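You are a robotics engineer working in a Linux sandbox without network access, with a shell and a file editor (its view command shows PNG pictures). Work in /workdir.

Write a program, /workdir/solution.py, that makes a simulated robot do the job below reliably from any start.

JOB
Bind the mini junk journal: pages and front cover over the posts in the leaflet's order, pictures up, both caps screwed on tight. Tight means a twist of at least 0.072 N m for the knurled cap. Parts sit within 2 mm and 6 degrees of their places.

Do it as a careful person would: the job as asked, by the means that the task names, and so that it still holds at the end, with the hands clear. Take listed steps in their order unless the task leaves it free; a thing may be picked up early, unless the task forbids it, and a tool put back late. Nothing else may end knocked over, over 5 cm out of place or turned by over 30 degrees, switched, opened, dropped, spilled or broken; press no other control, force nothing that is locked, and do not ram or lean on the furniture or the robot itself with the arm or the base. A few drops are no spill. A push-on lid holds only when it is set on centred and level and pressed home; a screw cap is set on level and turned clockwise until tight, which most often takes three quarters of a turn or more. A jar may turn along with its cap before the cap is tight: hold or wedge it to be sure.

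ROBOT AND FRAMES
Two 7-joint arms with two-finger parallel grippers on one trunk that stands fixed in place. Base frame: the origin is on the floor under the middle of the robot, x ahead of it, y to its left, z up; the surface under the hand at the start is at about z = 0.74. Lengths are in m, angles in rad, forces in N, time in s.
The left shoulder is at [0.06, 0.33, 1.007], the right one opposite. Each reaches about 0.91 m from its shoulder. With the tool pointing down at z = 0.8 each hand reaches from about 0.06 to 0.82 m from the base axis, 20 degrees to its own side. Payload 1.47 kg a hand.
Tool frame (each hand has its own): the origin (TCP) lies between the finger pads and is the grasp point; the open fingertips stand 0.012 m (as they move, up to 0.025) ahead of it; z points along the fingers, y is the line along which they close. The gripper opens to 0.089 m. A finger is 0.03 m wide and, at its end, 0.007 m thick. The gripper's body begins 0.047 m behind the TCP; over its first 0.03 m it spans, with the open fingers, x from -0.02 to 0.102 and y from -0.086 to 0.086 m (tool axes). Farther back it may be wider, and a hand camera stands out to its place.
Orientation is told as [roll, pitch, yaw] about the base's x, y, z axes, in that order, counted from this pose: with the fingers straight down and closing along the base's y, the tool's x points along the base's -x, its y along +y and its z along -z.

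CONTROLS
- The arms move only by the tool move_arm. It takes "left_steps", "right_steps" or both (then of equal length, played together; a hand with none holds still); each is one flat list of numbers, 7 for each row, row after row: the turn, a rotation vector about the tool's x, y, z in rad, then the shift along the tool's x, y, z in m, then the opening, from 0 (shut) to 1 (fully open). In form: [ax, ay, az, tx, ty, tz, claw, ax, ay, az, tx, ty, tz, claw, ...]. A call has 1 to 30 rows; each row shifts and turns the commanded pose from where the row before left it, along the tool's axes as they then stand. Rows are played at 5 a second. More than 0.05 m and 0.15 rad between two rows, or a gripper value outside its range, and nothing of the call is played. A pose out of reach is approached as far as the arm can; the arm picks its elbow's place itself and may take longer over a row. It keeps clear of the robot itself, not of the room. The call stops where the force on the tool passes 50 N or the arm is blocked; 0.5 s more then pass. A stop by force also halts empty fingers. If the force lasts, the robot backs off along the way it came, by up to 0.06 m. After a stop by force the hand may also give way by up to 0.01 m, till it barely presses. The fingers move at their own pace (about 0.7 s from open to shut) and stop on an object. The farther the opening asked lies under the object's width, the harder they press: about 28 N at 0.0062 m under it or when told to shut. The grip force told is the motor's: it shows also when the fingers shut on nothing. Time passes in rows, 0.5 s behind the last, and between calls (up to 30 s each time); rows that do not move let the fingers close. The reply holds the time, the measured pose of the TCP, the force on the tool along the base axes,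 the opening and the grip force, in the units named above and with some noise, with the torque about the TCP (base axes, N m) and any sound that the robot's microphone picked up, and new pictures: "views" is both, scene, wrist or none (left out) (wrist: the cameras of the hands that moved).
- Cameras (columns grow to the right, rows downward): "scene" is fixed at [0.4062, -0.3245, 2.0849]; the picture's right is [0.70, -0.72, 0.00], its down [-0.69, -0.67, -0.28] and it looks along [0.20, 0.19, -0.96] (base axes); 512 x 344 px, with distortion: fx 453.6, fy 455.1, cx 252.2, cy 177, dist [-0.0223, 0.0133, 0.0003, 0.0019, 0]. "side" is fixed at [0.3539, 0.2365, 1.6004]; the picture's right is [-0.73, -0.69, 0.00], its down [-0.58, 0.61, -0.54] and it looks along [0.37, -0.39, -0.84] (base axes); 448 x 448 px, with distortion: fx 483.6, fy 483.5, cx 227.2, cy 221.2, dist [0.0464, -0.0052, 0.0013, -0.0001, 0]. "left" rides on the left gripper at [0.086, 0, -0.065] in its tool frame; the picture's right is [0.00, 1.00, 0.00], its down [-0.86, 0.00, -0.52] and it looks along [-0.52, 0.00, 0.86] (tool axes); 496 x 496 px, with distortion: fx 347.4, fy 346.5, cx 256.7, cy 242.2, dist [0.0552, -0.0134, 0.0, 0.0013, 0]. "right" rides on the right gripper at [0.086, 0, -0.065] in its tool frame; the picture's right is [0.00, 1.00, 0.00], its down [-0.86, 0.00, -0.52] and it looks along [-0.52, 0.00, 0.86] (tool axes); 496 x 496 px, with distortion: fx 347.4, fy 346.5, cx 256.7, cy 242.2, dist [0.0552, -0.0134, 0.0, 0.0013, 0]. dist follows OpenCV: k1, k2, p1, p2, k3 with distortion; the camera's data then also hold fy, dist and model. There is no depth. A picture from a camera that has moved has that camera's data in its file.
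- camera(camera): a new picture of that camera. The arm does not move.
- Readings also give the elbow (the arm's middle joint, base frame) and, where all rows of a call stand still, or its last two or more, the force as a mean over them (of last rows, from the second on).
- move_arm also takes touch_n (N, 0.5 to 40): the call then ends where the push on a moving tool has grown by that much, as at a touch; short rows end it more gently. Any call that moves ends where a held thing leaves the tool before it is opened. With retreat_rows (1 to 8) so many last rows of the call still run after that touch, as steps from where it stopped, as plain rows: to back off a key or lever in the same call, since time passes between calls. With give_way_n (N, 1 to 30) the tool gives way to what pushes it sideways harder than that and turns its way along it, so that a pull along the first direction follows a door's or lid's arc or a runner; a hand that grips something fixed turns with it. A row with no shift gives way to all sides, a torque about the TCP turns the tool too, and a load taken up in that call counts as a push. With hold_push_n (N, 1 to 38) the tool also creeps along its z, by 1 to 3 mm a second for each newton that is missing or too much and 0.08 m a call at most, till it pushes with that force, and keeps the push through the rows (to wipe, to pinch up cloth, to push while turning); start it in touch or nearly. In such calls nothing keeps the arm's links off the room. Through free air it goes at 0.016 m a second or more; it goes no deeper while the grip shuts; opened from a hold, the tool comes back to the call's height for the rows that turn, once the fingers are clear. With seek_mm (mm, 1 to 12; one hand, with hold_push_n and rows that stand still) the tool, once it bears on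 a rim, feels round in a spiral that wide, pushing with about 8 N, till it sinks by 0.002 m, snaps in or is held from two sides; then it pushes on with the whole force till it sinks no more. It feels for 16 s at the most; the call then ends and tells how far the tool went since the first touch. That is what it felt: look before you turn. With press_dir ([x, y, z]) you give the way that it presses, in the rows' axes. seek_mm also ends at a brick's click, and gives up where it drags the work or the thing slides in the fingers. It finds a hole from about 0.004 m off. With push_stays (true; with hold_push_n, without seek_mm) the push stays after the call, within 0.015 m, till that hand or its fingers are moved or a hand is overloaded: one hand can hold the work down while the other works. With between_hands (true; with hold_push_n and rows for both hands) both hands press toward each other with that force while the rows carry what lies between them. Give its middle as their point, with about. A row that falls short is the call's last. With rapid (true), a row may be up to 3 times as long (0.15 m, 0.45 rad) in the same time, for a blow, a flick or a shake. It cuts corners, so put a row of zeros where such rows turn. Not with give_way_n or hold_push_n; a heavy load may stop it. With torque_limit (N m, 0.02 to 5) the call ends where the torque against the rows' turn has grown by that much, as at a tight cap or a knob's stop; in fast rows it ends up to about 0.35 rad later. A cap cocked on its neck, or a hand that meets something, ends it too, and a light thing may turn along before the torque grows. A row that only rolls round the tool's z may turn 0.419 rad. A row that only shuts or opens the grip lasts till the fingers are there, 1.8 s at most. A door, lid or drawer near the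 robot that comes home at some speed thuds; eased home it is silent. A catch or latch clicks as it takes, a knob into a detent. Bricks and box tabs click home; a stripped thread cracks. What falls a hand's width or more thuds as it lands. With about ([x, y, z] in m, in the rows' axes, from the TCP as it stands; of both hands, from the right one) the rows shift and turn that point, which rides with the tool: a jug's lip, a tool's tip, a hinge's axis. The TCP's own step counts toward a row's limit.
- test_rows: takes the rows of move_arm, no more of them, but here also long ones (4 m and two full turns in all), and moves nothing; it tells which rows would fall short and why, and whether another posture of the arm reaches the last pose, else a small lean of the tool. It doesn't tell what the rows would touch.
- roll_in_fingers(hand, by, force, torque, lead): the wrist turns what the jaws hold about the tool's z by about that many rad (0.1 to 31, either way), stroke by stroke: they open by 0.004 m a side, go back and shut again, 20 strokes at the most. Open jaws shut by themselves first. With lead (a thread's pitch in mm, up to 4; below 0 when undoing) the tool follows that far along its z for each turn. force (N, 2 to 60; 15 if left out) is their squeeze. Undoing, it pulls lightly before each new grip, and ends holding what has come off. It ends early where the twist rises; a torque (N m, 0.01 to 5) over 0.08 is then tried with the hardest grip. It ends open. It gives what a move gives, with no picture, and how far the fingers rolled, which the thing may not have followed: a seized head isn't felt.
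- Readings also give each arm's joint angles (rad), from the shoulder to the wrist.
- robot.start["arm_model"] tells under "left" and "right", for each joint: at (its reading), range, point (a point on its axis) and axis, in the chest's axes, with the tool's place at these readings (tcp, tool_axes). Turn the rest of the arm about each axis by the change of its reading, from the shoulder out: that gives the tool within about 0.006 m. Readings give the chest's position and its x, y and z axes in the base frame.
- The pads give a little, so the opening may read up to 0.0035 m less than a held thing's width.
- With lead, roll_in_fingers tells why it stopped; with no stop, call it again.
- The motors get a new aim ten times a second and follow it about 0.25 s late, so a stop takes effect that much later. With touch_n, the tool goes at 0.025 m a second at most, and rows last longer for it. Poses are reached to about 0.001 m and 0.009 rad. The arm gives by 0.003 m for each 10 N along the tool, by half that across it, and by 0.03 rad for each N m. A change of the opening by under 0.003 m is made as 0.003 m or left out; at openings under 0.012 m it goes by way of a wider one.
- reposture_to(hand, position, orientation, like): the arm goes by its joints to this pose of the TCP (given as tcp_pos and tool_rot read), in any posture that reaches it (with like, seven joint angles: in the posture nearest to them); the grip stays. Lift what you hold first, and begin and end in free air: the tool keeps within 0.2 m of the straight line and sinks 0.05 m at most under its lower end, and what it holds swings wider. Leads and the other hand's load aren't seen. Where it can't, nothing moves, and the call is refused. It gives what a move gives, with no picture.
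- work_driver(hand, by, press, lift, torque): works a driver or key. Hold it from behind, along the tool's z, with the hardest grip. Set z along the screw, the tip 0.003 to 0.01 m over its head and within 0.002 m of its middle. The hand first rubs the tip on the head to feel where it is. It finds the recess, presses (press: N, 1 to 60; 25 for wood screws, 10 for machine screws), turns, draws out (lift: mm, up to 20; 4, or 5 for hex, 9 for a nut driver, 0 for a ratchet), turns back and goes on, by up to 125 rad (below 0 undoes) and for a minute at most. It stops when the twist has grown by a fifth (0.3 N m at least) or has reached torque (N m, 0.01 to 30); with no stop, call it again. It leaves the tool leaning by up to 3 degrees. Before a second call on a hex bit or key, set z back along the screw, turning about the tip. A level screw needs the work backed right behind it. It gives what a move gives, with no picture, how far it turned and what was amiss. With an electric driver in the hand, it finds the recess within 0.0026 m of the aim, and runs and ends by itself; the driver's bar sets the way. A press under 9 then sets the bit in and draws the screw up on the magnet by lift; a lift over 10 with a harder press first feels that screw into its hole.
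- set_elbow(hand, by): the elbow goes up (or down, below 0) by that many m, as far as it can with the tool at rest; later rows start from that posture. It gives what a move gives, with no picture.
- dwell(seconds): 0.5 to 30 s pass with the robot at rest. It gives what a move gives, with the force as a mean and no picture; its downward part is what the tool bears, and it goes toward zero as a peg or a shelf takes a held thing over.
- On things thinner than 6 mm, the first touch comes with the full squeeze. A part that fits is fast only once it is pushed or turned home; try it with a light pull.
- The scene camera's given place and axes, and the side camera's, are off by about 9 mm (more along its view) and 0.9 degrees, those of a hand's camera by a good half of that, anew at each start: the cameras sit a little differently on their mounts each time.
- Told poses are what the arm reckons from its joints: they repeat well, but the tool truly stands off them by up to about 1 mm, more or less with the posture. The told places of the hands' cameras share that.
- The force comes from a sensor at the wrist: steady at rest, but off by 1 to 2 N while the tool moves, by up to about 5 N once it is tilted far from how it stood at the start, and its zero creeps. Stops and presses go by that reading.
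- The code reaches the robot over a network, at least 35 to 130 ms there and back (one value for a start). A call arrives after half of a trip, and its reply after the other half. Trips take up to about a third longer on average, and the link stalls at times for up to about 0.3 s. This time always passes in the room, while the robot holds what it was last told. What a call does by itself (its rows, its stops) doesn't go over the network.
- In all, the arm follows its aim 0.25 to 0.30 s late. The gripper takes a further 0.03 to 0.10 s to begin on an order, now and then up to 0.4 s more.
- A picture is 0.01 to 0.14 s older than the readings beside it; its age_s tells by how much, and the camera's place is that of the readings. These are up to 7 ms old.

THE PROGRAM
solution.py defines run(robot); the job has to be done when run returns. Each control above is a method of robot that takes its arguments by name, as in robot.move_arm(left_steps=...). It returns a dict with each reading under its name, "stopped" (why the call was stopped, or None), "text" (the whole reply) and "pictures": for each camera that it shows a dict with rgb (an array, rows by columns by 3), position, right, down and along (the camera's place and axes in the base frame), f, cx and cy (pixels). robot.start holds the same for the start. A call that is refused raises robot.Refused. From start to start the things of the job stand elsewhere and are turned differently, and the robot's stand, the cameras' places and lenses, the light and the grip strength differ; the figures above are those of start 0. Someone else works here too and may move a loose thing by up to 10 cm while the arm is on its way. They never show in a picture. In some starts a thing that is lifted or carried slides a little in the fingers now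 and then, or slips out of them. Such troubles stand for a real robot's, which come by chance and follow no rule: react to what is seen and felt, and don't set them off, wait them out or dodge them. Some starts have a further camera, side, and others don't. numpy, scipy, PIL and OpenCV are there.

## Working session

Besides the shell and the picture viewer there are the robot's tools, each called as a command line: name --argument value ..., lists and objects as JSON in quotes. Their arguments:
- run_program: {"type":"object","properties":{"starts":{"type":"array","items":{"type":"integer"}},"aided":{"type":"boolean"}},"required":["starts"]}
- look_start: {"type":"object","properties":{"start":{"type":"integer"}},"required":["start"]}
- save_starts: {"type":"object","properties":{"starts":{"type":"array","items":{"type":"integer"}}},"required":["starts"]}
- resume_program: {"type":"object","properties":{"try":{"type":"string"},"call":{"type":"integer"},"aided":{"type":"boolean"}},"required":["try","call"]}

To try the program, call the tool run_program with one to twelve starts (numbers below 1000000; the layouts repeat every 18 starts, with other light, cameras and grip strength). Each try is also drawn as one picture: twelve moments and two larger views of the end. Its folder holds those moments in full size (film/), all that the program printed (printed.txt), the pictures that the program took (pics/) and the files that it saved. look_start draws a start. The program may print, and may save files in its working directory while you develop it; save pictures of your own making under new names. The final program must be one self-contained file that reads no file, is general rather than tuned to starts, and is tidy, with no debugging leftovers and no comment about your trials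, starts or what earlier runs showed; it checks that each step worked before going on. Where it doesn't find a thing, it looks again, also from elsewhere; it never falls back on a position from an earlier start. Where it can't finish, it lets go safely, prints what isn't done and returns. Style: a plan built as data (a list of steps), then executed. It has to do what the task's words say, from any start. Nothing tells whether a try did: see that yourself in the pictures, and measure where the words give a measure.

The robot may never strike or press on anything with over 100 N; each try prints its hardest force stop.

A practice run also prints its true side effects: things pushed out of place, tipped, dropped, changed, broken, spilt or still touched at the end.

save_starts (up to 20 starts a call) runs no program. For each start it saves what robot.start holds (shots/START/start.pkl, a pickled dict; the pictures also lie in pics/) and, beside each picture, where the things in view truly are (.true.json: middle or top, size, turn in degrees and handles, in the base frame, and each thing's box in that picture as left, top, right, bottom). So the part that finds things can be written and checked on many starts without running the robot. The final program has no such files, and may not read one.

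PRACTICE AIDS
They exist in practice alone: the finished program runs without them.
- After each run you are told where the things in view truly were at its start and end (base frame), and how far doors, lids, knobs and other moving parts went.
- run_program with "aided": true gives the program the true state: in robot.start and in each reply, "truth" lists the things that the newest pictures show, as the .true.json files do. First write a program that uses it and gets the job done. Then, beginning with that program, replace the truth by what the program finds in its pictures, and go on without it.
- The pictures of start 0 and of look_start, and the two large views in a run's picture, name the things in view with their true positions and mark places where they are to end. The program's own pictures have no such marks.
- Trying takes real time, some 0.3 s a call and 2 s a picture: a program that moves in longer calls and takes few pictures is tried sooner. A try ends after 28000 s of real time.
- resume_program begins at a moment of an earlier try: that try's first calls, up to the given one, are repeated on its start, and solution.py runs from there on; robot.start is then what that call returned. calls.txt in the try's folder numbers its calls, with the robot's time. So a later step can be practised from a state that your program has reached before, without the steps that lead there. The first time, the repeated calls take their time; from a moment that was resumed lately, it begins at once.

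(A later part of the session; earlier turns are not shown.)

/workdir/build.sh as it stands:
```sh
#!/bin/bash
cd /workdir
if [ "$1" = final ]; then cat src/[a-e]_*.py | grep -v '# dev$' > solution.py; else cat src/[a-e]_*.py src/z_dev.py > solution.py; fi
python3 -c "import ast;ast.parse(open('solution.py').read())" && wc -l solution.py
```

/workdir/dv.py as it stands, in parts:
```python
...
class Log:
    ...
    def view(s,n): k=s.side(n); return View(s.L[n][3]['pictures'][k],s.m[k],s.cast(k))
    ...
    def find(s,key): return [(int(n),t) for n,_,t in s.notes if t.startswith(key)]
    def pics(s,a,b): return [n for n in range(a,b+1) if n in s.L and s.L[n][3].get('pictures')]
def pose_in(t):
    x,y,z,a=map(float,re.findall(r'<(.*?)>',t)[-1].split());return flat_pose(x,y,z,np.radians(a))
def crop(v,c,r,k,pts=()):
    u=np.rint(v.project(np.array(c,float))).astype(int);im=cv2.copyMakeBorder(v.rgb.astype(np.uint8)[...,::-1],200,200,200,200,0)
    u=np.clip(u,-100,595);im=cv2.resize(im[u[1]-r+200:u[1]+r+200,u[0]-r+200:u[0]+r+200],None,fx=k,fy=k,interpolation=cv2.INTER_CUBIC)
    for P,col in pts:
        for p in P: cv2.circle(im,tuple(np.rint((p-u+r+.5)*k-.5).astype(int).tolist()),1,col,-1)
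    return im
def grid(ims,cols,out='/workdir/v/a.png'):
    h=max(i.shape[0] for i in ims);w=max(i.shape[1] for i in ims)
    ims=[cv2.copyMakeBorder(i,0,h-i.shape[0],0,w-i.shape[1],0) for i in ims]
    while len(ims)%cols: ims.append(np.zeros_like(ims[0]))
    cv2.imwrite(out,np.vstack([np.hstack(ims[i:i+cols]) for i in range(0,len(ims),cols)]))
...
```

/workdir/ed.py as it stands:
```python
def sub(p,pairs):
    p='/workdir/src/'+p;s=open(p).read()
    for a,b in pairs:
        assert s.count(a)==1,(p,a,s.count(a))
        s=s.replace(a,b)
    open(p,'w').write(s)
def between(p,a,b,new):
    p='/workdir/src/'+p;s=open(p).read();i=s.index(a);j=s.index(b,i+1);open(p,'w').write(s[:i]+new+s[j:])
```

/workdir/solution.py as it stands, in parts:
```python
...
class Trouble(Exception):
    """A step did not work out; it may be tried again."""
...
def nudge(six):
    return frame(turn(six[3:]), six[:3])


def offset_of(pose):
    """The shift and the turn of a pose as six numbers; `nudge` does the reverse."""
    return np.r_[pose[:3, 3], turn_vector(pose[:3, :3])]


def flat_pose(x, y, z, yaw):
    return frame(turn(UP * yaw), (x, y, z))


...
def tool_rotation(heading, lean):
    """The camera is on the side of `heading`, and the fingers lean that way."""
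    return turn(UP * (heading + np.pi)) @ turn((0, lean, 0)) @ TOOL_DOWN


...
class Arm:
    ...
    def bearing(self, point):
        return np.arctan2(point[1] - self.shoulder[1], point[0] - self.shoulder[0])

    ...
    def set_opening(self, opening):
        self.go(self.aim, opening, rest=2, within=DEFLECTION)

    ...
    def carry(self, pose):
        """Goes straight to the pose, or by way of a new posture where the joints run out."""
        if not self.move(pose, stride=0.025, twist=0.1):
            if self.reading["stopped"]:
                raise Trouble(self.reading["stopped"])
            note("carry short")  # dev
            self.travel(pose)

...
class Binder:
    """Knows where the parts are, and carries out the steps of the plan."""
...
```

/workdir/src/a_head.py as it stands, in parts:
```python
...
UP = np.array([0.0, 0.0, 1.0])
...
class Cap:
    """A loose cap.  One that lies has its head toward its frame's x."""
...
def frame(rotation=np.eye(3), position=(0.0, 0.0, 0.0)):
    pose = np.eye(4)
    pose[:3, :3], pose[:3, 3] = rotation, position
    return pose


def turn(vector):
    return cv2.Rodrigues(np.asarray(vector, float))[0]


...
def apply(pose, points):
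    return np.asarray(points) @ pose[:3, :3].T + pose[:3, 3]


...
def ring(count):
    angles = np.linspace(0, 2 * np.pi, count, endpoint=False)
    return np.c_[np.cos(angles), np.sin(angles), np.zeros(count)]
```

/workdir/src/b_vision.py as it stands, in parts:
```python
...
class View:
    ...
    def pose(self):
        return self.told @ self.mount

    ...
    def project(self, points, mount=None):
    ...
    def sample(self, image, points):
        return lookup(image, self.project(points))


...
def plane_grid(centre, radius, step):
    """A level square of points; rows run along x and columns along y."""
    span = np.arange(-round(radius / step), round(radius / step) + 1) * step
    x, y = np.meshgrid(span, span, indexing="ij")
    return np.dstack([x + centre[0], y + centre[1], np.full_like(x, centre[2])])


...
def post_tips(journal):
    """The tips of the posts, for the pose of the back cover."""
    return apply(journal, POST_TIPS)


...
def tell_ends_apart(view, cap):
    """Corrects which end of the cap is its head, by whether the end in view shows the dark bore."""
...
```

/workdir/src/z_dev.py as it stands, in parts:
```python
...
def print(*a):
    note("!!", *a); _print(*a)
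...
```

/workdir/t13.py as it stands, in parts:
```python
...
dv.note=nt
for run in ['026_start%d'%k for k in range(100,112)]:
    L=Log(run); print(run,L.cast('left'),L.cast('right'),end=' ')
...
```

```bash
cd /workdir; ls runs | tail -8; grep -E "RESULT|righted|Error|line " runs/032_start103/notes.txt | cut -c1-150
```

```text
026_start105
026_start106
026_start107
026_start108
026_start109
026_start110
026_start111
032_start103
25 400s RESULT trouble stopped in row 4 (right hand): the held thing left the tool; the commanded pose is now the measured one
46 443s righted 1.0 [0.718 -0.230 0.746] [0.618 0.234 0.935]
52 452s RESULT 1.0 lying -> upright
62 471s righted 1.0 [0.718 -0.230 0.746] [0.206 0.277 0.479]
68 480s RESULT 1.0 upright -> lying
78 497s righted 1.0 [0.718 -0.230 0.746] [0.0858 0.259 1.2]
84 506s RESULT 1.0 lying -> upside down
94 525s righted 1.0 [0.718 -0.231 0.746] [0.228 -0.465 0.948]
100 534s RESULT 1.0 upside down -> lying
109 548s RESULT trouble stopped in row 6 (right hand): the held thing left the tool; the commanded pose is now the measured one
127 582s RESULT trouble the cap is not between the fingers
148 622s righted 1.0 [0.737 -0.262 0.746] [0.908 -0.241 1.2]
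154 631s RESULT 1.0 upside down -> lying
164 648s righted 0.930 [0.737 -0.262 0.746] [0.0995 -0.312 1.6]
170 657s RESULT 0.930 lying -> upright
180 675s righted 0.930 [0.722 -0.263 0.746] [0.337 0.507 1.4]
186 683s RESULT 0.930 upright -> lying
196 701s righted 0.930 [0.722 -0.264 0.746] [0.860 0.159 1.8]
202 710s RESULT 0.930 lying -> upside down
212 727s righted 0.930 [0.722 -0.264 0.746] [0.906 -0.286 1.1]
218 736s RESULT 0.930 upside down -> lying
228 754s righted 1.1 [0.721 -0.264 0.746] [-0.565 -0.433 0.867]
234 763s RESULT 1.1 lying -> upright
244 781s righted 1.1 [0.722 -0.263 0.746] [0.728 0.537 0.705]
250 790s RESULT 1.1 upright -> lying
260 807s righted 1.1 [0.722 -0.263 0.746] [0.301 0.394 0.984]
266 816s RESULT 1.1 lying -> upside down
276 834s righted 1.1 [0.722 -0.264 0.746] [0.223 -0.264 1.3]
282 843s RESULT 1.1 upside down -> lying
```

View /workdir/runs/032_start103/film.png

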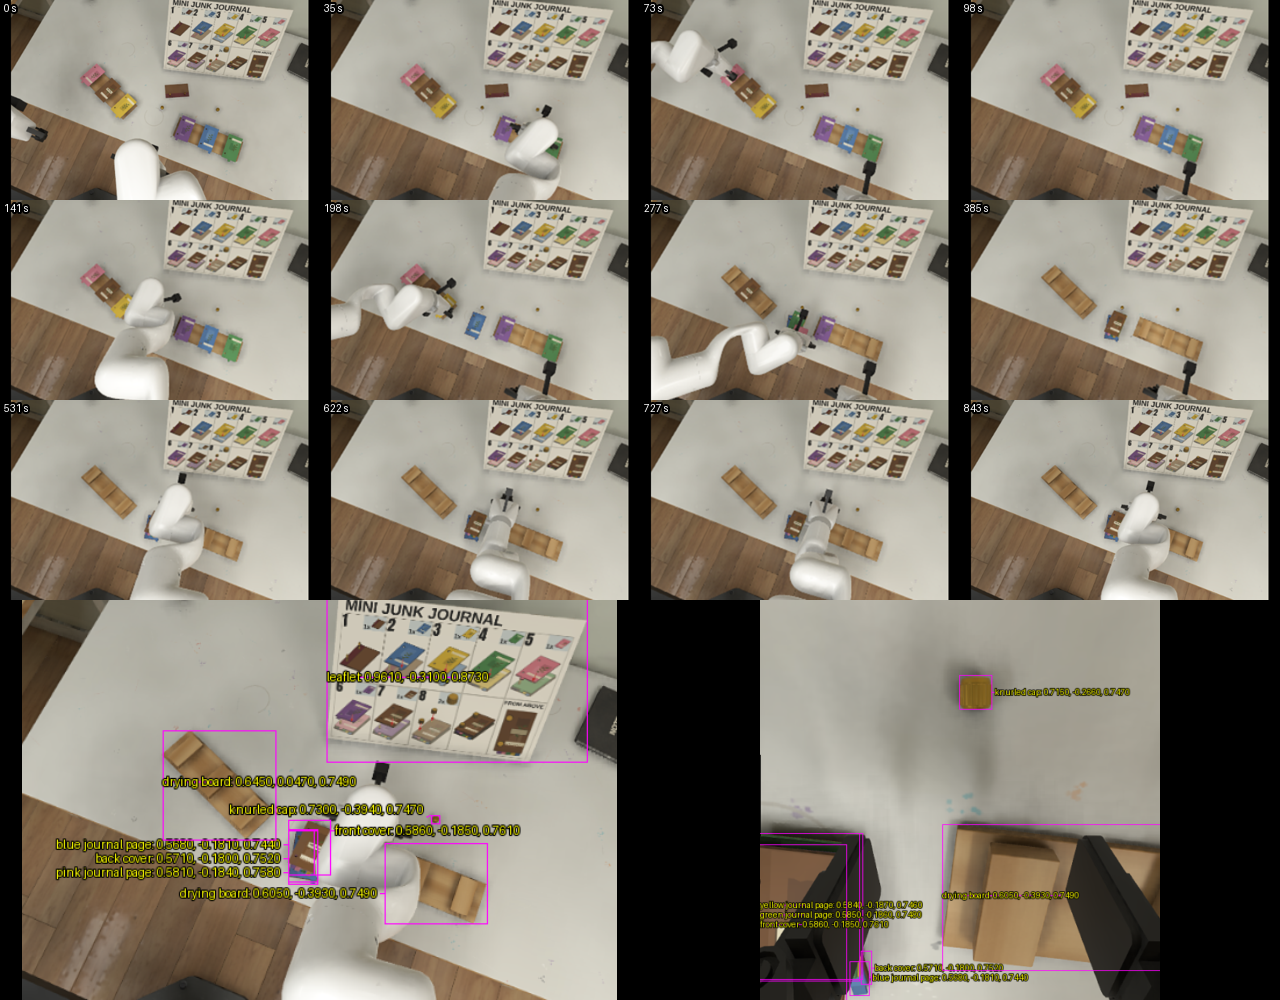

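```bash
cd /workdir; head -8 runs/032_start103/notes.txt | cut -c1-130; grep -E "locate (blue|yellow|green)|seated|posts" runs/026_start103/notes.txt | head -14 | cut -c1-150; ls runs/032_start103/film; python3 - <<'E'
from dv import *
L=Log('032_start103');P=L.pics(0,14);print(P)
ims=[crop(L.view(n),(0.585,-0.182,0.75),70,2) for n in P[2:4]]
import cv2,glob
F=sorted(glob.glob('runs/032_start103/film/*.png'))
for f in F[5:8]:
    im=cv2.imread(f);h,w=im.shape[:2];ims.append(cv2.resize(im[int(h*.4):int(h*.8),int(w*.38):int(w*.65)],(280,280)))
grid(ims,5)
E
```

```text
5 360s reposture refused it found no way there; nothing moved
7 365s leaflet 3 Leaflet(order=['blue', 'yellow', 'green', 'pink', 'purple'], middle=array([ 0.95634555, -0.30931763,  0.89728079]
12 374s survey front cover 0.913 <0.5844 -0.1800 0.7560 -95.7>
12 374s caps [0.730 -0.393 0.746] [0.658 -0.183 0.746]
15 381s recognise [1.1 0.419 0.337] <0.6585 -0.1852 0.7464 109.8>
15 381s inspect upright <0.6585 -0.1852 0.7464 109.8>
15 381s cap grip right 0.215 (0.0, 0.009)
20 391s cap 0.972 <0.6582 -0.1829 0.7464 109.8>
74 151s == put the blue page over the posts
82 163s locate blue page 0.866 0.938 <0.6052 -0.3915 0.7597 -91.4>
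88 174s posts 0.922 [0.0862 0.114 -0.140 0.0859 0.207 -0.140] <0.5840 -0.1829 0.7429 -89.9>
94 182s seated 0.786 [-0.183 0.745 4.3] [2.3 0.144 0.0966]
94 182s == put the yellow page over the posts
99 190s locate blue page 0.851 0.768 <0.5829 -0.1845 0.7450 -90.0>
103 196s locate yellow page 0.886 0.955 <0.6068 -0.0405 0.7598 -113.3>
109 207s posts 0.948 [0.687 -0.754 -0.607 0.687 -0.579 -0.607] <0.5835 -0.1851 0.7424 -90.2>
114 214s posts 0.961 [0.400 -0.0519 -0.145 0.402 0.259 -0.145] <0.5838 -0.1850 0.7423 -90.5>
120 223s seated 0.830 [0.186 -0.0124 0.0015] [-0.509 0.158 0.254]
120 223s == put the green page over the posts
125 232s locate yellow page 0.897 0.768 <0.5846 -0.1828 0.7470 -90.1>
129 238s locate green page 0.890 0.938 <0.6026 -0.4868 0.7601 -91.4>
135 250s posts 0.922 [0.210 -0.344 -0.315 0.211 -0.108 -0.315] <0.5848 -0.1831 0.7427 -90.3>
00_0s.png
01_35s.png
02_73s.png
03_98s.png
04_141s.png
05_198s.png
06_277s.png
07_385s.png
08_531s.png
09_622s.png
10_727s.png
11_843s.png
[3, 5, 7, 9, 12]
```

View /workdir/v/a.png

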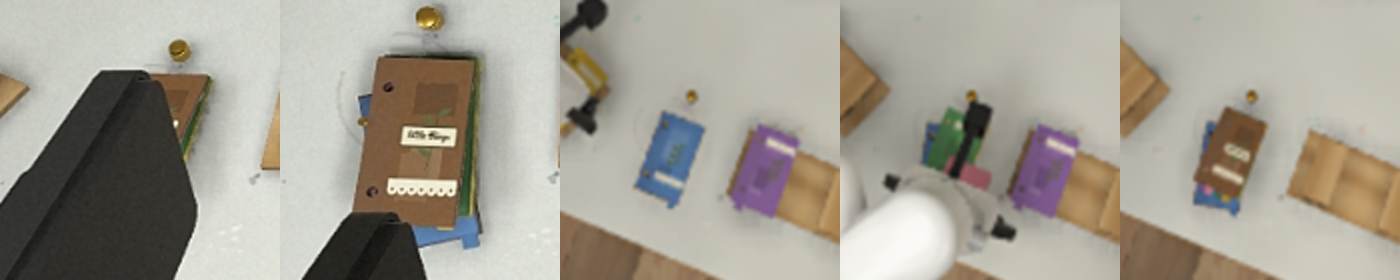

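```bash
cd /workdir; awk '$1>=62 && $1<=128' runs/032_start103/notes.txt | grep -v STOP | cut -c1-130; python3 - <<'E'
from dv import *
L=Log('032_start103')
ims=[]
for n,t in L.find('inspect lying')+L.find('cap '):
    if '<' not in t: continue
    ims.append((n,t))
ly=[n for n,t in L.find('inspect lying')]
sel=[]
for n in ly[:7]:
    t=dict(L.find('inspect lying'))[n]; m,u=next((m,u) for m,u in L.find('cap ') if m>n and '<' in u)
    sel+= [(n,t),(m,u)]
out=[]
for n,t in sel:
    v=L.view(n);p=pose_in(t);im=crop(v,p[:3,3],28,3,[(v.project(apply(p,[(0.006,0,0.005)])),(0,0,255))]);cv2.putText(im,str(n),(2,14),0,0.5,(0,0,0));out.append(im)
grid(out[0::2]+out[1::2],len(out)//2)
E
```

```text
62 471s righted 1.0 [0.718 -0.230 0.746] [0.206 0.277 0.479]
68 480s recognise [0.413 0.784 0.727] <0.7148 -0.2295 0.7464 6.3>
68 480s inspect lying <0.7148 -0.2295 0.7464 6.3>
68 480s RESULT 1.0 upright -> lying
68 480s cap grip right 0.109 (0.0, 0.009)
72 485s cap 0.897 <0.7142 -0.2299 0.7464 6.1>
75 490s take cap 0.0128 15.4 [-0.397 0.147 -0.113] [1.0 0.200 0.400]
78 497s righted 1.0 [0.718 -0.230 0.746] [0.0858 0.259 1.2]
84 506s recognise [0.809 0.384 0.349] <0.7135 -0.2308 0.7464 72.1>
84 506s inspect upside down <0.7135 -0.2308 0.7464 72.1>
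84 506s RESULT 1.0 lying -> upside down
84 506s cap grip right 0.212 (0.0, 0.009)
88 512s cap 1.0 <0.7124 -0.2309 0.7464 72.1>
91 518s take cap 0.0128 17.0 [-0.129 0.311 -0.0129] [1.1 0.100 0.600]
94 525s righted 1.0 [0.718 -0.231 0.746] [0.228 -0.465 0.948]
100 534s recognise [0.455 0.807 0.727] <0.7113 -0.2313 0.7464 7.1>
100 534s inspect lying <0.7113 -0.2313 0.7464 7.1>
100 534s RESULT 1.0 upside down -> lying
100 534s cap grip right 0.124 (0.0, 0.009)
104 539s cap 0.987 <0.7104 -0.2315 0.7464 10.0>
107 545s take cap 0.0128 15.7 [-0.0636 -0.0468 -0.213] [1.5 0.0000 0.600]
109 548s RESULT trouble stopped in row 6 (right hand): the held thing left the tool; the commanded pose is now the measured one
116 561s survey front cover 0.933 <0.5861 -0.1806 0.7560 -95.7>
116 561s caps [0.731 -0.392 0.746] [0.648 -0.238 0.746]
119 568s recognise [1.1 0.477 0.419] <0.6472 -0.2404 0.7464 68.2>
119 568s inspect upside down <0.6472 -0.2404 0.7464 68.2>
119 568s cap grip right 0.536 (0.0, 0.009)
124 576s cap 1.0 <0.6477 -0.2384 0.7464 68.2>
127 582s take cap 0.0077 0.100 [-0.298 -0.328 0.0872] [1.2 -0.400 0.400]
127 582s RESULT trouble the cap is not between the fingers
```

View /workdir/v/a.png

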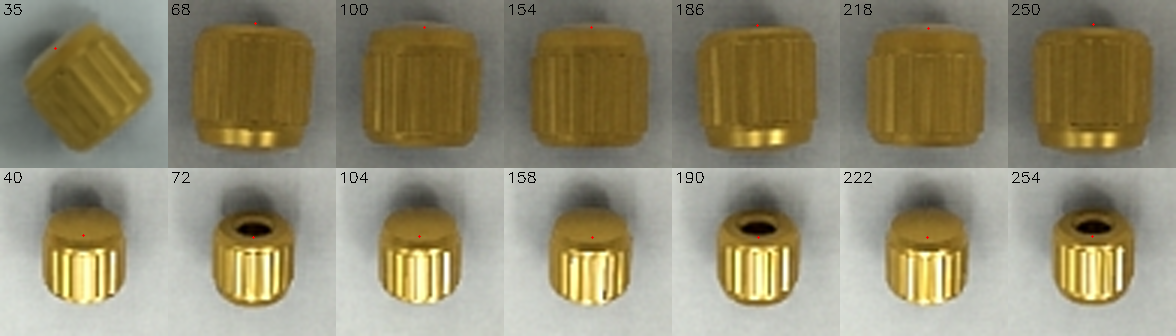

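```bash
cd /workdir; cat > t15.py <<'E'
from dv import *
def score(view,cap,span):
    eye = apply(np.linalg.inv(cap.pose), view.eye)
    end = cap.pose @ frame(turn((0, np.sign(eye[0]) * np.pi / 2 * (cap.attitude == "lying"), 0))) @ frame(position=UP * 0.006)
    shifts = plane_grid((0, 0, 0), span, 0.0005).reshape(-1, 1, 3)
    inner, outer = (view.sample(view.rgb, apply(end, shifts + radius * ring(16))).sum(axis=2) for radius in (0.0015, 0.0043))
    return np.percentile(np.log((outer + 10) / (inner + 10)), 25,axis=1).max()
res={}
for run in ['032_start103','022_start9']+['026_start%d'%k for k in range(100,112)]:
    L=Log(run)
    for n,t in L.find('inspect'):
        att=t.split('<')[0][8:].strip()
        nx=[(m,u) for m,u in L.find('cap ') if n<m<n+14 and '<' in u][:1]
        for kind,(m,u) in zip(('over','grip'),[(n,t)]+nx):
            if att=='lying' and kind=='over': continue
            v=L.view(m);c=Cap(pose_in(u),att)
            if att=='lying':
                e=apply(np.linalg.inv(c.pose),v.eye)
                if abs(e[0])<0.35*e[2]: continue
            res.setdefault((att,kind),[]).append((m,score(v,c,0),score(v,c,0.001),score(v,c,0.002)))
for k,r in res.items():
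    r=np.array(r);print(k,len(r))
    if k[0]=='lying': print(r.T)
    else: print(r[:,1:].min(0),r[:,1:].max(0))
E
python3 t15.py
```

```text
('upright', 'over') 28
[-0.14 -0.05  0.07] [0.06 0.08 0.19]
('upright', 'grip') 28
[-0.59 -0.42 -0.09] [0.03 0.08 0.24]
('lying', 'grip') 12
[[ 40.    72.   104.   158.   190.   222.   254.    35.   256.   272.   315.   352.  ]
 [ -0.07  -0.25  -0.04  -0.04  -0.13  -0.03  -0.1   -0.03  -0.02  -0.01  -0.06  -0.05]
 [ -0.     0.22   0.     0.01   0.5    0.01   0.57   0.02   0.02   0.33  -0.     0.27]
 [  0.05   1.42   0.05   0.04   1.68   0.06   1.66   0.03   0.05   1.83   0.05   1.27]]
('upside down', 'over') 7
[0.42 0.59 0.59] [0.65 0.73 0.73]
('upside down', 'grip') 7
[1.64 1.68 1.68] [1.89 1.91 1.91]
```

```bash
cd /workdir; cat > p.py <<'E'
from ed import *
between('b_vision.py','def tell_ends_apart','def fit_small','''def tell_ends_apart(view, cap):
    """Corrects which end of the cap is its head, by whether the end in view shows the dark bore."""
    eye, lying = apply(np.linalg.inv(cap.pose), view.eye), cap.attitude == "lying"
    end = cap.pose @ frame(turn((0, np.sign(eye[0]) * np.pi / 2 * lying, 0)))
    middles = plane_grid(UP * 0.006, 0.002 if lying else 0.001, 0.0005).reshape(-1, 1, 3)
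    inner, outer = (view.sample(view.rgb, apply(end, middles + radius * ring(16))).sum(axis=2)
                    for radius in (0.0015, 0.0043))
    bore = np.percentile(np.log((outer + 10) / (inner + 10)), 25, axis=1).max() > 0.3
    if not lying:
        cap.attitude = "upside down" if bore else "upright"
    elif abs(eye[0]) > 0.35 * eye[2] and bore == (eye[0] > 0):
        cap.pose = cap.pose @ flat_pose(0, 0, 0, np.pi)


''')
E
python3 p.py; cat > stress_cap.py <<'E'

_lower=Binder.lower_cap; _drops={0:3,1:2}; _rng=[]
def _lower_cap(self,arm,post,held,lean):
    if not _rng: _rng.append(np.random.default_rng(int(abs(self.back.pose[0,3])*1e7)))
    if _drops[post]>0:
        _drops[post]-=1
        tip=post_tips(self.back.pose)[post]
        goal=frame(tool_rotation(arm.bearing(tip),lean)); goal[:3,3]=tip+UP*0.02-goal[:3,:3]@held+np.r_[_rng[0].normal(0,0.01,2),0]
        share=_rng[0].choice([0,0.3,0.6,0.85,1.0])
        arm.carry(arm.aim@nudge(offset_of(np.linalg.inv(arm.aim)@goal)*share))
        arm.set_opening(0.02); self.taken=None
        raise Trouble("TEST drop %.2f"%share)
    return _lower(self,arm,post,held,lean)
Binder.lower_cap=_lower_cap
_old_print=_print
_print=lambda *a: None if "TEST" in str(a) else _old_print(str(a[0])[:110])
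E
./build.sh; cat stress_cap.py >> solution.py
```

```text
1625 solution.py
```

run_program --starts '[106,201,255,234,257,103,111,8]' --aided true

```text
start 106: the program ran to its end; ended at 1363 s after 740 calls; force stops 0; side effects: none; picture: runs/033_start106/film.png
truly, at the start (base frame, m): back cover middle [0.697, -0.096, 0.752], turned -88.0 degrees; blue journal page middle [0.717, -0.304, 0.759], turned -91.0 degrees; yellow journal page middle [0.658, 0.058, 0.759], turned -76.0 degrees; green journal page middle [0.715, -0.399, 0.759], turned -91.0 degrees; pink journal page middle [0.613, 0.242, 0.759], turned -76.0 degrees; purple journal page middle [0.719, -0.209, 0.759], turned -91.0 degrees; front cover middle [0.639, 0.151, 0.759], turned -76.0 degrees; knurled cap middle [0.819, 0.052, 0.747], turned -157.0 degrees; knurled cap middle [0.806, -0.168, 0.747], turned -102.0 degrees; drying board middle [0.639, 0.151, 0.749], turned -76.0 degrees; drying board middle [0.721, -0.304, 0.749], turned -91.0 degrees
truly, at the end (base frame, m): back cover middle [0.679, -0.089, 0.752], turned 79.0 degrees; blue journal page middle [0.682, -0.09, 0.744], turned 80.0 degrees; yellow journal page middle [0.683, -0.09, 0.746], turned 80.0 degrees; green journal page middle [0.682, -0.09, 0.748], turned 80.0 degrees; pink journal page middle [0.682, -0.09, 0.75], turned 80.0 degrees; purple journal page middle [0.682, -0.09, 0.752], turned 80.0 degrees; front cover middle [0.679, -0.09, 0.754], turned 80.0 degrees; knurled cap middle [0.705, -0.113, 0.762], turned 38.0 degrees; knurled cap middle [0.646, -0.102, 0.762], turned -178.0 degrees; drying board middle [0.721, -0.304, 0.749], turned -91.0 degrees; drying board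 middle [0.639, 0.151, 0.749], turned -76.0 degrees
The journal is bound.

start 201: the program ran to its end; ended at 858 s after 493 calls; force stops 0; side effects: none; picture: runs/033_start201/film.png
truly, at the start (base frame, m): back cover middle [0.721, -0.204, 0.752], turned -80.0 degrees; blue journal page middle [0.651, -0.433, 0.759], turned -106.0 degrees; yellow journal page middle [0.632, -0.107, 0.759], turned -69.0 degrees; green journal page middle [0.624, -0.524, 0.759], turned -106.0 degrees; pink journal page middle [0.563, 0.07, 0.759], turned -69.0 degrees; purple journal page middle [0.677, -0.341, 0.759], turned -106.0 degrees; front cover middle [0.601, -0.017, 0.759], turned -69.0 degrees; knurled cap middle [0.717, -0.074, 0.747], turned 175.0 degrees; knurled cap middle [0.807, -0.273, 0.747], turned 175.0 degrees; drying board middle [0.601, -0.017, 0.749], turned -69.0 degrees
truly, at the end (base frame, m): back cover middle [0.599, -0.207, 0.752], turned -100.0 degrees; blue journal page middle [0.596, -0.206, 0.744], turned -100.0 degrees; yellow journal page middle [0.596, -0.207, 0.746], turned -100.0 degrees; green journal page middle [0.596, -0.207, 0.748], turned -99.0 degrees; pink journal page middle [0.596, -0.207, 0.75], turned -99.0 degrees; purple journal page middle [0.596, -0.206, 0.751], turned -99.0 degrees; front cover middle [0.599, -0.207, 0.754], turned -100.0 degrees; knurled cap middle [0.626, -0.185, 0.762], turned 158.0 degrees; knurled cap middle [0.713, -0.265, 0.747], turned 109.0 degrees; drying board middle [0.601, -0.017, 0.749], turned -69.0 degrees; drying board middle [0.654, -0.434, 0.749], turned -106.0 degrees; leaflet middle [0.958, -0.347, 0.873], turned -99.0 degrees
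set the first cap on its post: the cap is not where it should be
set the first cap on its post: the cap is not where it should be
set the first cap on its post: the cap is not where it should be
set the first cap on its post: the cap is not where it should be
set the first cap on its post: stopped in row 8 (right hand): the held thing left the tool; the commanded pose
set the first cap on its post: the cap is not where it should be
set the first cap on its post: the cap is not where it should be
set the first cap on its post: the cap is not where it should be
set the first cap on its post: the cap is not where it should be
set the first cap on its post: the cap is not where it should be
Not done: set the first cap on its post; screw the first cap tight; turn the journal round; set the second cap

start 255: the program ran to its end; ended at 1205 s after 648 calls; force stops 0; side effects: none; picture: runs/033_start255/film.png
truly, at the start (base frame, m): back cover middle [0.721, -0.204, 0.752], turned -80.0 degrees; blue journal page middle [0.651, -0.433, 0.759], turned -106.0 degrees; yellow journal page middle [0.632, -0.107, 0.759], turned -69.0 degrees; green journal page middle [0.624, -0.524, 0.759], turned -106.0 degrees; pink journal page middle [0.563, 0.07, 0.759], turned -69.0 degrees; purple journal page middle [0.677, -0.341, 0.759], turned -106.0 degrees; front cover middle [0.601, -0.017, 0.759], turned -69.0 degrees; knurled cap middle [0.717, -0.074, 0.747], turned 175.0 degrees; knurled cap middle [0.807, -0.273, 0.747], turned 175.0 degrees; drying board middle [0.601, -0.017, 0.749], turned -69.0 degrees; drying board middle [0.654, -0.434, 0.749], turned -106.0 degrees
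truly, at the end (base frame, m): back cover middle [0.596, -0.208, 0.752], turned 82.0 degrees; blue journal page middle [0.6, -0.209, 0.744], turned 82.0 degrees; yellow journal page middle [0.6, -0.209, 0.746], turned 82.0 degrees; green journal page middle [0.6, -0.209, 0.748], turned 82.0 degrees; pink journal page middle [0.6, -0.209, 0.75], turned 82.0 degrees; purple journal page middle [0.6, -0.209, 0.752], turned 82.0 degrees; front cover middle [0.596, -0.208, 0.754], turned 82.0 degrees; knurled cap middle [0.564, -0.223, 0.762], turned -118.0 degrees; knurled cap middle [0.623, -0.231, 0.762], turned 147.0 degrees; drying board middle [0.654, -0.434, 0.749], turned -106.0 degrees
The journal is bound.

start 234: the program ran to its end; ended at 1308 s after 716 calls; force stops 0; side effects: none; picture: runs/033_start234/film.png
truly, at the start (base frame, m): back cover middle [0.683, -0.174, 0.752], turned -20.0 degrees; blue journal page middle [0.733, -0.403, 0.759], turned -97.0 degrees; yellow journal page middle [0.747, -0.015, 0.759], turned -62.0 degrees; green journal page middle [0.722, -0.498, 0.759], turned -97.0 degrees; pink journal page middle [0.658, 0.152, 0.759], turned -62.0 degrees; purple journal page middle [0.745, -0.309, 0.759], turned -97.0 degrees; front cover middle [0.706, 0.07, 0.759], turned -62.0 degrees; knurled cap middle [0.861, 0.005, 0.747], turned -170.0 degrees; knurled cap middle [0.754, -0.213, 0.747], turned -10.0 degrees; drying board middle [0.706, 0.07, 0.749], turned -62.0 degrees
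truly, at the end (base frame, m): back cover middle [0.669, -0.126, 0.752], turned 89.0 degrees; blue journal page middle [0.673, -0.125, 0.744], turned 90.0 degrees; yellow journal page middle [0.673, -0.126, 0.746], turned 90.0 degrees; green journal page middle [0.673, -0.126, 0.748], turned 90.0 degrees; pink journal page middle [0.673, -0.126, 0.75], turned 90.0 degrees; purple journal page middle [0.672, -0.126, 0.752], turned 90.0 degrees; front cover middle [0.669, -0.126, 0.754], turned 90.0 degrees; knurled cap middle [0.639, -0.144, 0.762], turned 109.0 degrees; knurled cap middle [0.699, -0.145, 0.762], turned -73.0 degrees; drying board middle [0.737, -0.404, 0.749], turned -97.0 degrees
The journal is bound.

start 257: the program ran to its end; ended at 1378 s after 728 calls; force stops 0; side effects: none; picture: runs/033_start257/film.png
truly, at the start (base frame, m): back cover middle [0.742, -0.214, 0.752], turned -132.0 degrees; blue journal page middle [0.706, -0.476, 0.759], turned -74.0 degrees; yellow journal page middle [0.595, -0.22, 0.759], turned -91.0 degrees; green journal page middle [0.733, -0.567, 0.759], turned -74.0 degrees; pink journal page middle [0.597, -0.03, 0.759], turned -91.0 degrees; purple journal page middle [0.679, -0.385, 0.759], turned -74.0 degrees; front cover middle [0.6, -0.125, 0.759], turned -91.0 degrees; knurled cap middle [0.844, -0.136, 0.747], turned -8.0 degrees; knurled cap middle [0.808, -0.305, 0.747], turned 125.0 degrees; drying board middle [0.6, -0.125, 0.749], turned -91.0 degrees
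truly, at the end (base frame, m): back cover middle [0.656, 0.081, 0.752], turned 89.0 degrees; blue journal page middle [0.659, 0.081, 0.744], turned 89.0 degrees; yellow journal page middle [0.659, 0.081, 0.746], turned 89.0 degrees; green journal page middle [0.66, 0.081, 0.748], turned 89.0 degrees; pink journal page middle [0.66, 0.081, 0.75], turned 89.0 degrees; purple journal page middle [0.659, 0.081, 0.752], turned 89.0 degrees; front cover middle [0.656, 0.081, 0.754], turned 89.0 degrees; knurled cap middle [0.626, 0.062, 0.762], turned -113.0 degrees; knurled cap middle [0.686, 0.062, 0.762], turned -129.0 degrees; drying board middle [0.709, -0.475, 0.749], turned -74.0 degrees; drying board middle [0.6, -0.125, 0.749], turned -91.0 degrees
set the first cap on its post: the fingers met something on their way to the cap
set the first cap on its post: the fingers met something on their way to the cap
set the first cap on its post: the fingers met something on their way to the cap
set the first cap on its post: the fingers met something on their way to the cap
The journal is bound.

start 103: the program ran to its end; ended at 1607 s after 958 calls; force stops 0; side effects: none; picture: runs/033_start103/film.png
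truly, at the start (base frame, m): back cover middle [0.749, -0.214, 0.752], turned 25.0 degrees; blue journal page middle [0.601, -0.393, 0.759], turned -92.0 degrees; yellow journal page middle [0.604, -0.038, 0.759], turned -113.0 degrees; green journal page middle [0.599, -0.488, 0.759], turned -92.0 degrees; pink journal page middle [0.68, 0.136, 0.759], turned -113.0 degrees; purple journal page middle [0.604, -0.298, 0.759], turned -92.0 degrees; front cover middle [0.645, 0.047, 0.759], turned -113.0 degrees; knurled cap middle [0.659, -0.184, 0.747], turned -177.0 degrees; knurled cap middle [0.73, -0.394, 0.747], turned -164.0 degrees; drying board middle [0.605, -0.393, 0.749], turned -92.0 degrees; drying board middle [0.645, 0.047, 0.749], turned -113.0 degrees
truly, at the end (base frame, m): back cover middle [0.597, -0.198, 0.752], turned -89.0 degrees; blue journal page middle [0.593, -0.198, 0.744], turned -89.0 degrees; yellow journal page middle [0.593, -0.198, 0.746], turned -89.0 degrees; green journal page middle [0.593, -0.198, 0.748], turned -89.0 degrees; pink journal page middle [0.593, -0.198, 0.75], turned -89.0 degrees; purple journal page middle [0.593, -0.198, 0.751], turned -89.0 degrees; front cover middle [0.597, -0.198, 0.754], turned -89.0 degrees; knurled cap middle [0.602, -0.177, 0.762], turned -157.0 degrees; knurled cap middle [0.626, -0.178, 0.765], turned -102.0 degrees; drying board middle [0.605, -0.393, 0.749], turned -92.0 degrees; drying board middle [0.645, 0.047, 0.749], turned -113.0 degrees; leaflet middle [0.961, -0.31, 0.873], turned -77.0 degrees
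set the first cap on its post: the cap does not go over the post
set the first cap on its post: the cap does not go over the post
set the first cap on its post: the cap does not go over the post
set the first cap on its post: the cap does not go over the post
set the first cap on its post: the cap does not go over the post
set the first cap on its post: the cap does not go over the post
set the first cap on its post: the cap is not where it should be
set the first cap on its post: no loose cap is in sight
screw the first cap tight: the cap is not where it should be
screw the first cap tight: no loose cap is in sight
screw the first cap tight: no loose cap is in sight
screw the first cap tight: the cap is not where it should be
screw the first cap tight: no loose cap is in sight
screw the first cap tight: the cap is not where it should be
screw the first cap tight: the cap is not where it should be
screw the first cap tight: no loose cap is in sight
screw the first cap tight: the cap is not where it should be
screw the first cap tight: the cap is not where it should be
screw the first cap tight: the cap is not where it should be
screw the first cap tight: stopped in row 3 (right hand): the force on the tool changed by as much as was aske
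Not done: screw the first cap tight; turn the journal round; set the second cap on its post; screw the second

start 111: the program ran to its end; ended at 1451 s after 739 calls; force stops 0; side effects: none; picture: runs/033_start111/film.png
truly, at the start (base frame, m): back cover middle [0.721, -0.204, 0.752], turned -80.0 degrees; blue journal page middle [0.651, -0.433, 0.759], turned -106.0 degrees; yellow journal page middle [0.632, -0.107, 0.759], turned -69.0 degrees; green journal page middle [0.624, -0.524, 0.759], turned -106.0 degrees; pink journal page middle [0.563, 0.07, 0.759], turned -69.0 degrees; purple journal page middle [0.677, -0.341, 0.759], turned -106.0 degrees; front cover middle [0.601, -0.017, 0.759], turned -69.0 degrees; knurled cap middle [0.717, -0.074, 0.747], turned 175.0 degrees; knurled cap middle [0.807, -0.273, 0.747], turned 175.0 degrees; drying board middle [0.601, -0.017, 0.749], turned -69.0 degrees; drying board middle [0.654, -0.434, 0.749], turned -106.0 degrees
truly, at the end (base frame, m): back cover middle [0.619, -0.207, 0.752], turned 90.0 degrees; blue journal page middle [0.623, -0.207, 0.744], turned 90.0 degrees; yellow journal page middle [0.623, -0.207, 0.746], turned 90.0 degrees; green journal page middle [0.623, -0.207, 0.748], turned 90.0 degrees; pink journal page middle [0.623, -0.208, 0.75], turned 91.0 degrees; purple journal page middle [0.623, -0.208, 0.752], turned 90.0 degrees; front cover middle [0.62, -0.208, 0.754], turned 90.0 degrees; knurled cap middle [0.59, -0.227, 0.762], turned 145.0 degrees; knurled cap middle [0.65, -0.226, 0.762], turned 129.0 degrees; drying board middle [0.654, -0.434, 0.749], turned -106.0 degrees
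set the first cap on its post: the fingers met something on their way to the cap
set the first cap on its post: the cap is not where it should be
set the first cap on its post: the cap is not where it should be
set the first cap on its post: the cap is not where it should be
The journal is bound.

start 8: the program ran to its end; ended at 1380 s after 734 calls; force stops 0; side effects: none; picture: runs/033_start8/film.png
truly, at the start (base frame, m): back cover middle [0.737, -0.204, 0.752], turned -175.0 degrees; blue journal page middle [0.618, -0.437, 0.759], turned -56.0 degrees; yellow journal page middle [0.67, -0.087, 0.759], turned -79.0 degrees; green journal page middle [0.671, -0.515, 0.759], turned -56.0 degrees; pink journal page middle [0.633, 0.099, 0.759], turned -79.0 degrees; purple journal page middle [0.564, -0.358, 0.759], turned -56.0 degrees; front cover middle [0.655, 0.007, 0.759], turned -79.0 degrees; knurled cap middle [0.76, -0.115, 0.747], turned 171.0 degrees; knurled cap middle [0.779, -0.383, 0.747], turned 141.0 degrees; drying board middle [0.655, 0.007, 0.749], turned -79.0 degrees; drying board middle [0.621, -0.434, 0.749], turned -56.0 degrees
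truly, at the end (base frame, m): back cover middle [0.613, -0.11, 0.752], turned 69.0 degrees; blue journal page middle [0.616, -0.111, 0.744], turned 69.0 degrees; yellow journal page middle [0.616, -0.111, 0.746], turned 69.0 degrees; green journal page middle [0.616, -0.111, 0.748], turned 69.0 degrees; pink journal page middle [0.616, -0.111, 0.75], turned 69.0 degrees; purple journal page middle [0.616, -0.111, 0.752], turned 69.0 degrees; front cover middle [0.612, -0.11, 0.754], turned 69.0 degrees; knurled cap middle [0.578, -0.117, 0.762], turned -97.0 degrees; knurled cap middle [0.618, -0.138, 0.762], turned 138.0 degrees; drying board middle [0.668, 0.032, 0.749], turned -73.0 degrees; drying board middle [0.621, -0.434, 0.749], turned -56.0 degrees; leaflet middle [0.936, -0.152, 0.873], turned -98.0 degrees
set the first cap on its post: the cap is not between the fingers
set the first cap on its post: the cap is not where it should be
set the second cap on its post: the cap is not between the fingers
set the second cap on its post: the fingers met something on their way to the cap
set the second cap on its post: the cap is not where it should be
set the second cap on its post: the cap is not where it should be
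set the second cap on its post: the cap is not where it should be
set the second cap on its post: the fingers met something on their way to the cap
set the second cap on its post: the fingers met something on their way to the cap
set the second cap on its post: the cap is not where it should be
set the second cap on its post: the back cover is not in sight
set the second cap on its post: the cap is not where it should be
set the second cap on its post: the fingers met something on their way to the cap
Not done: set the second cap on its post; screw the second cap tight; see that cover and caps are in place; dr
```

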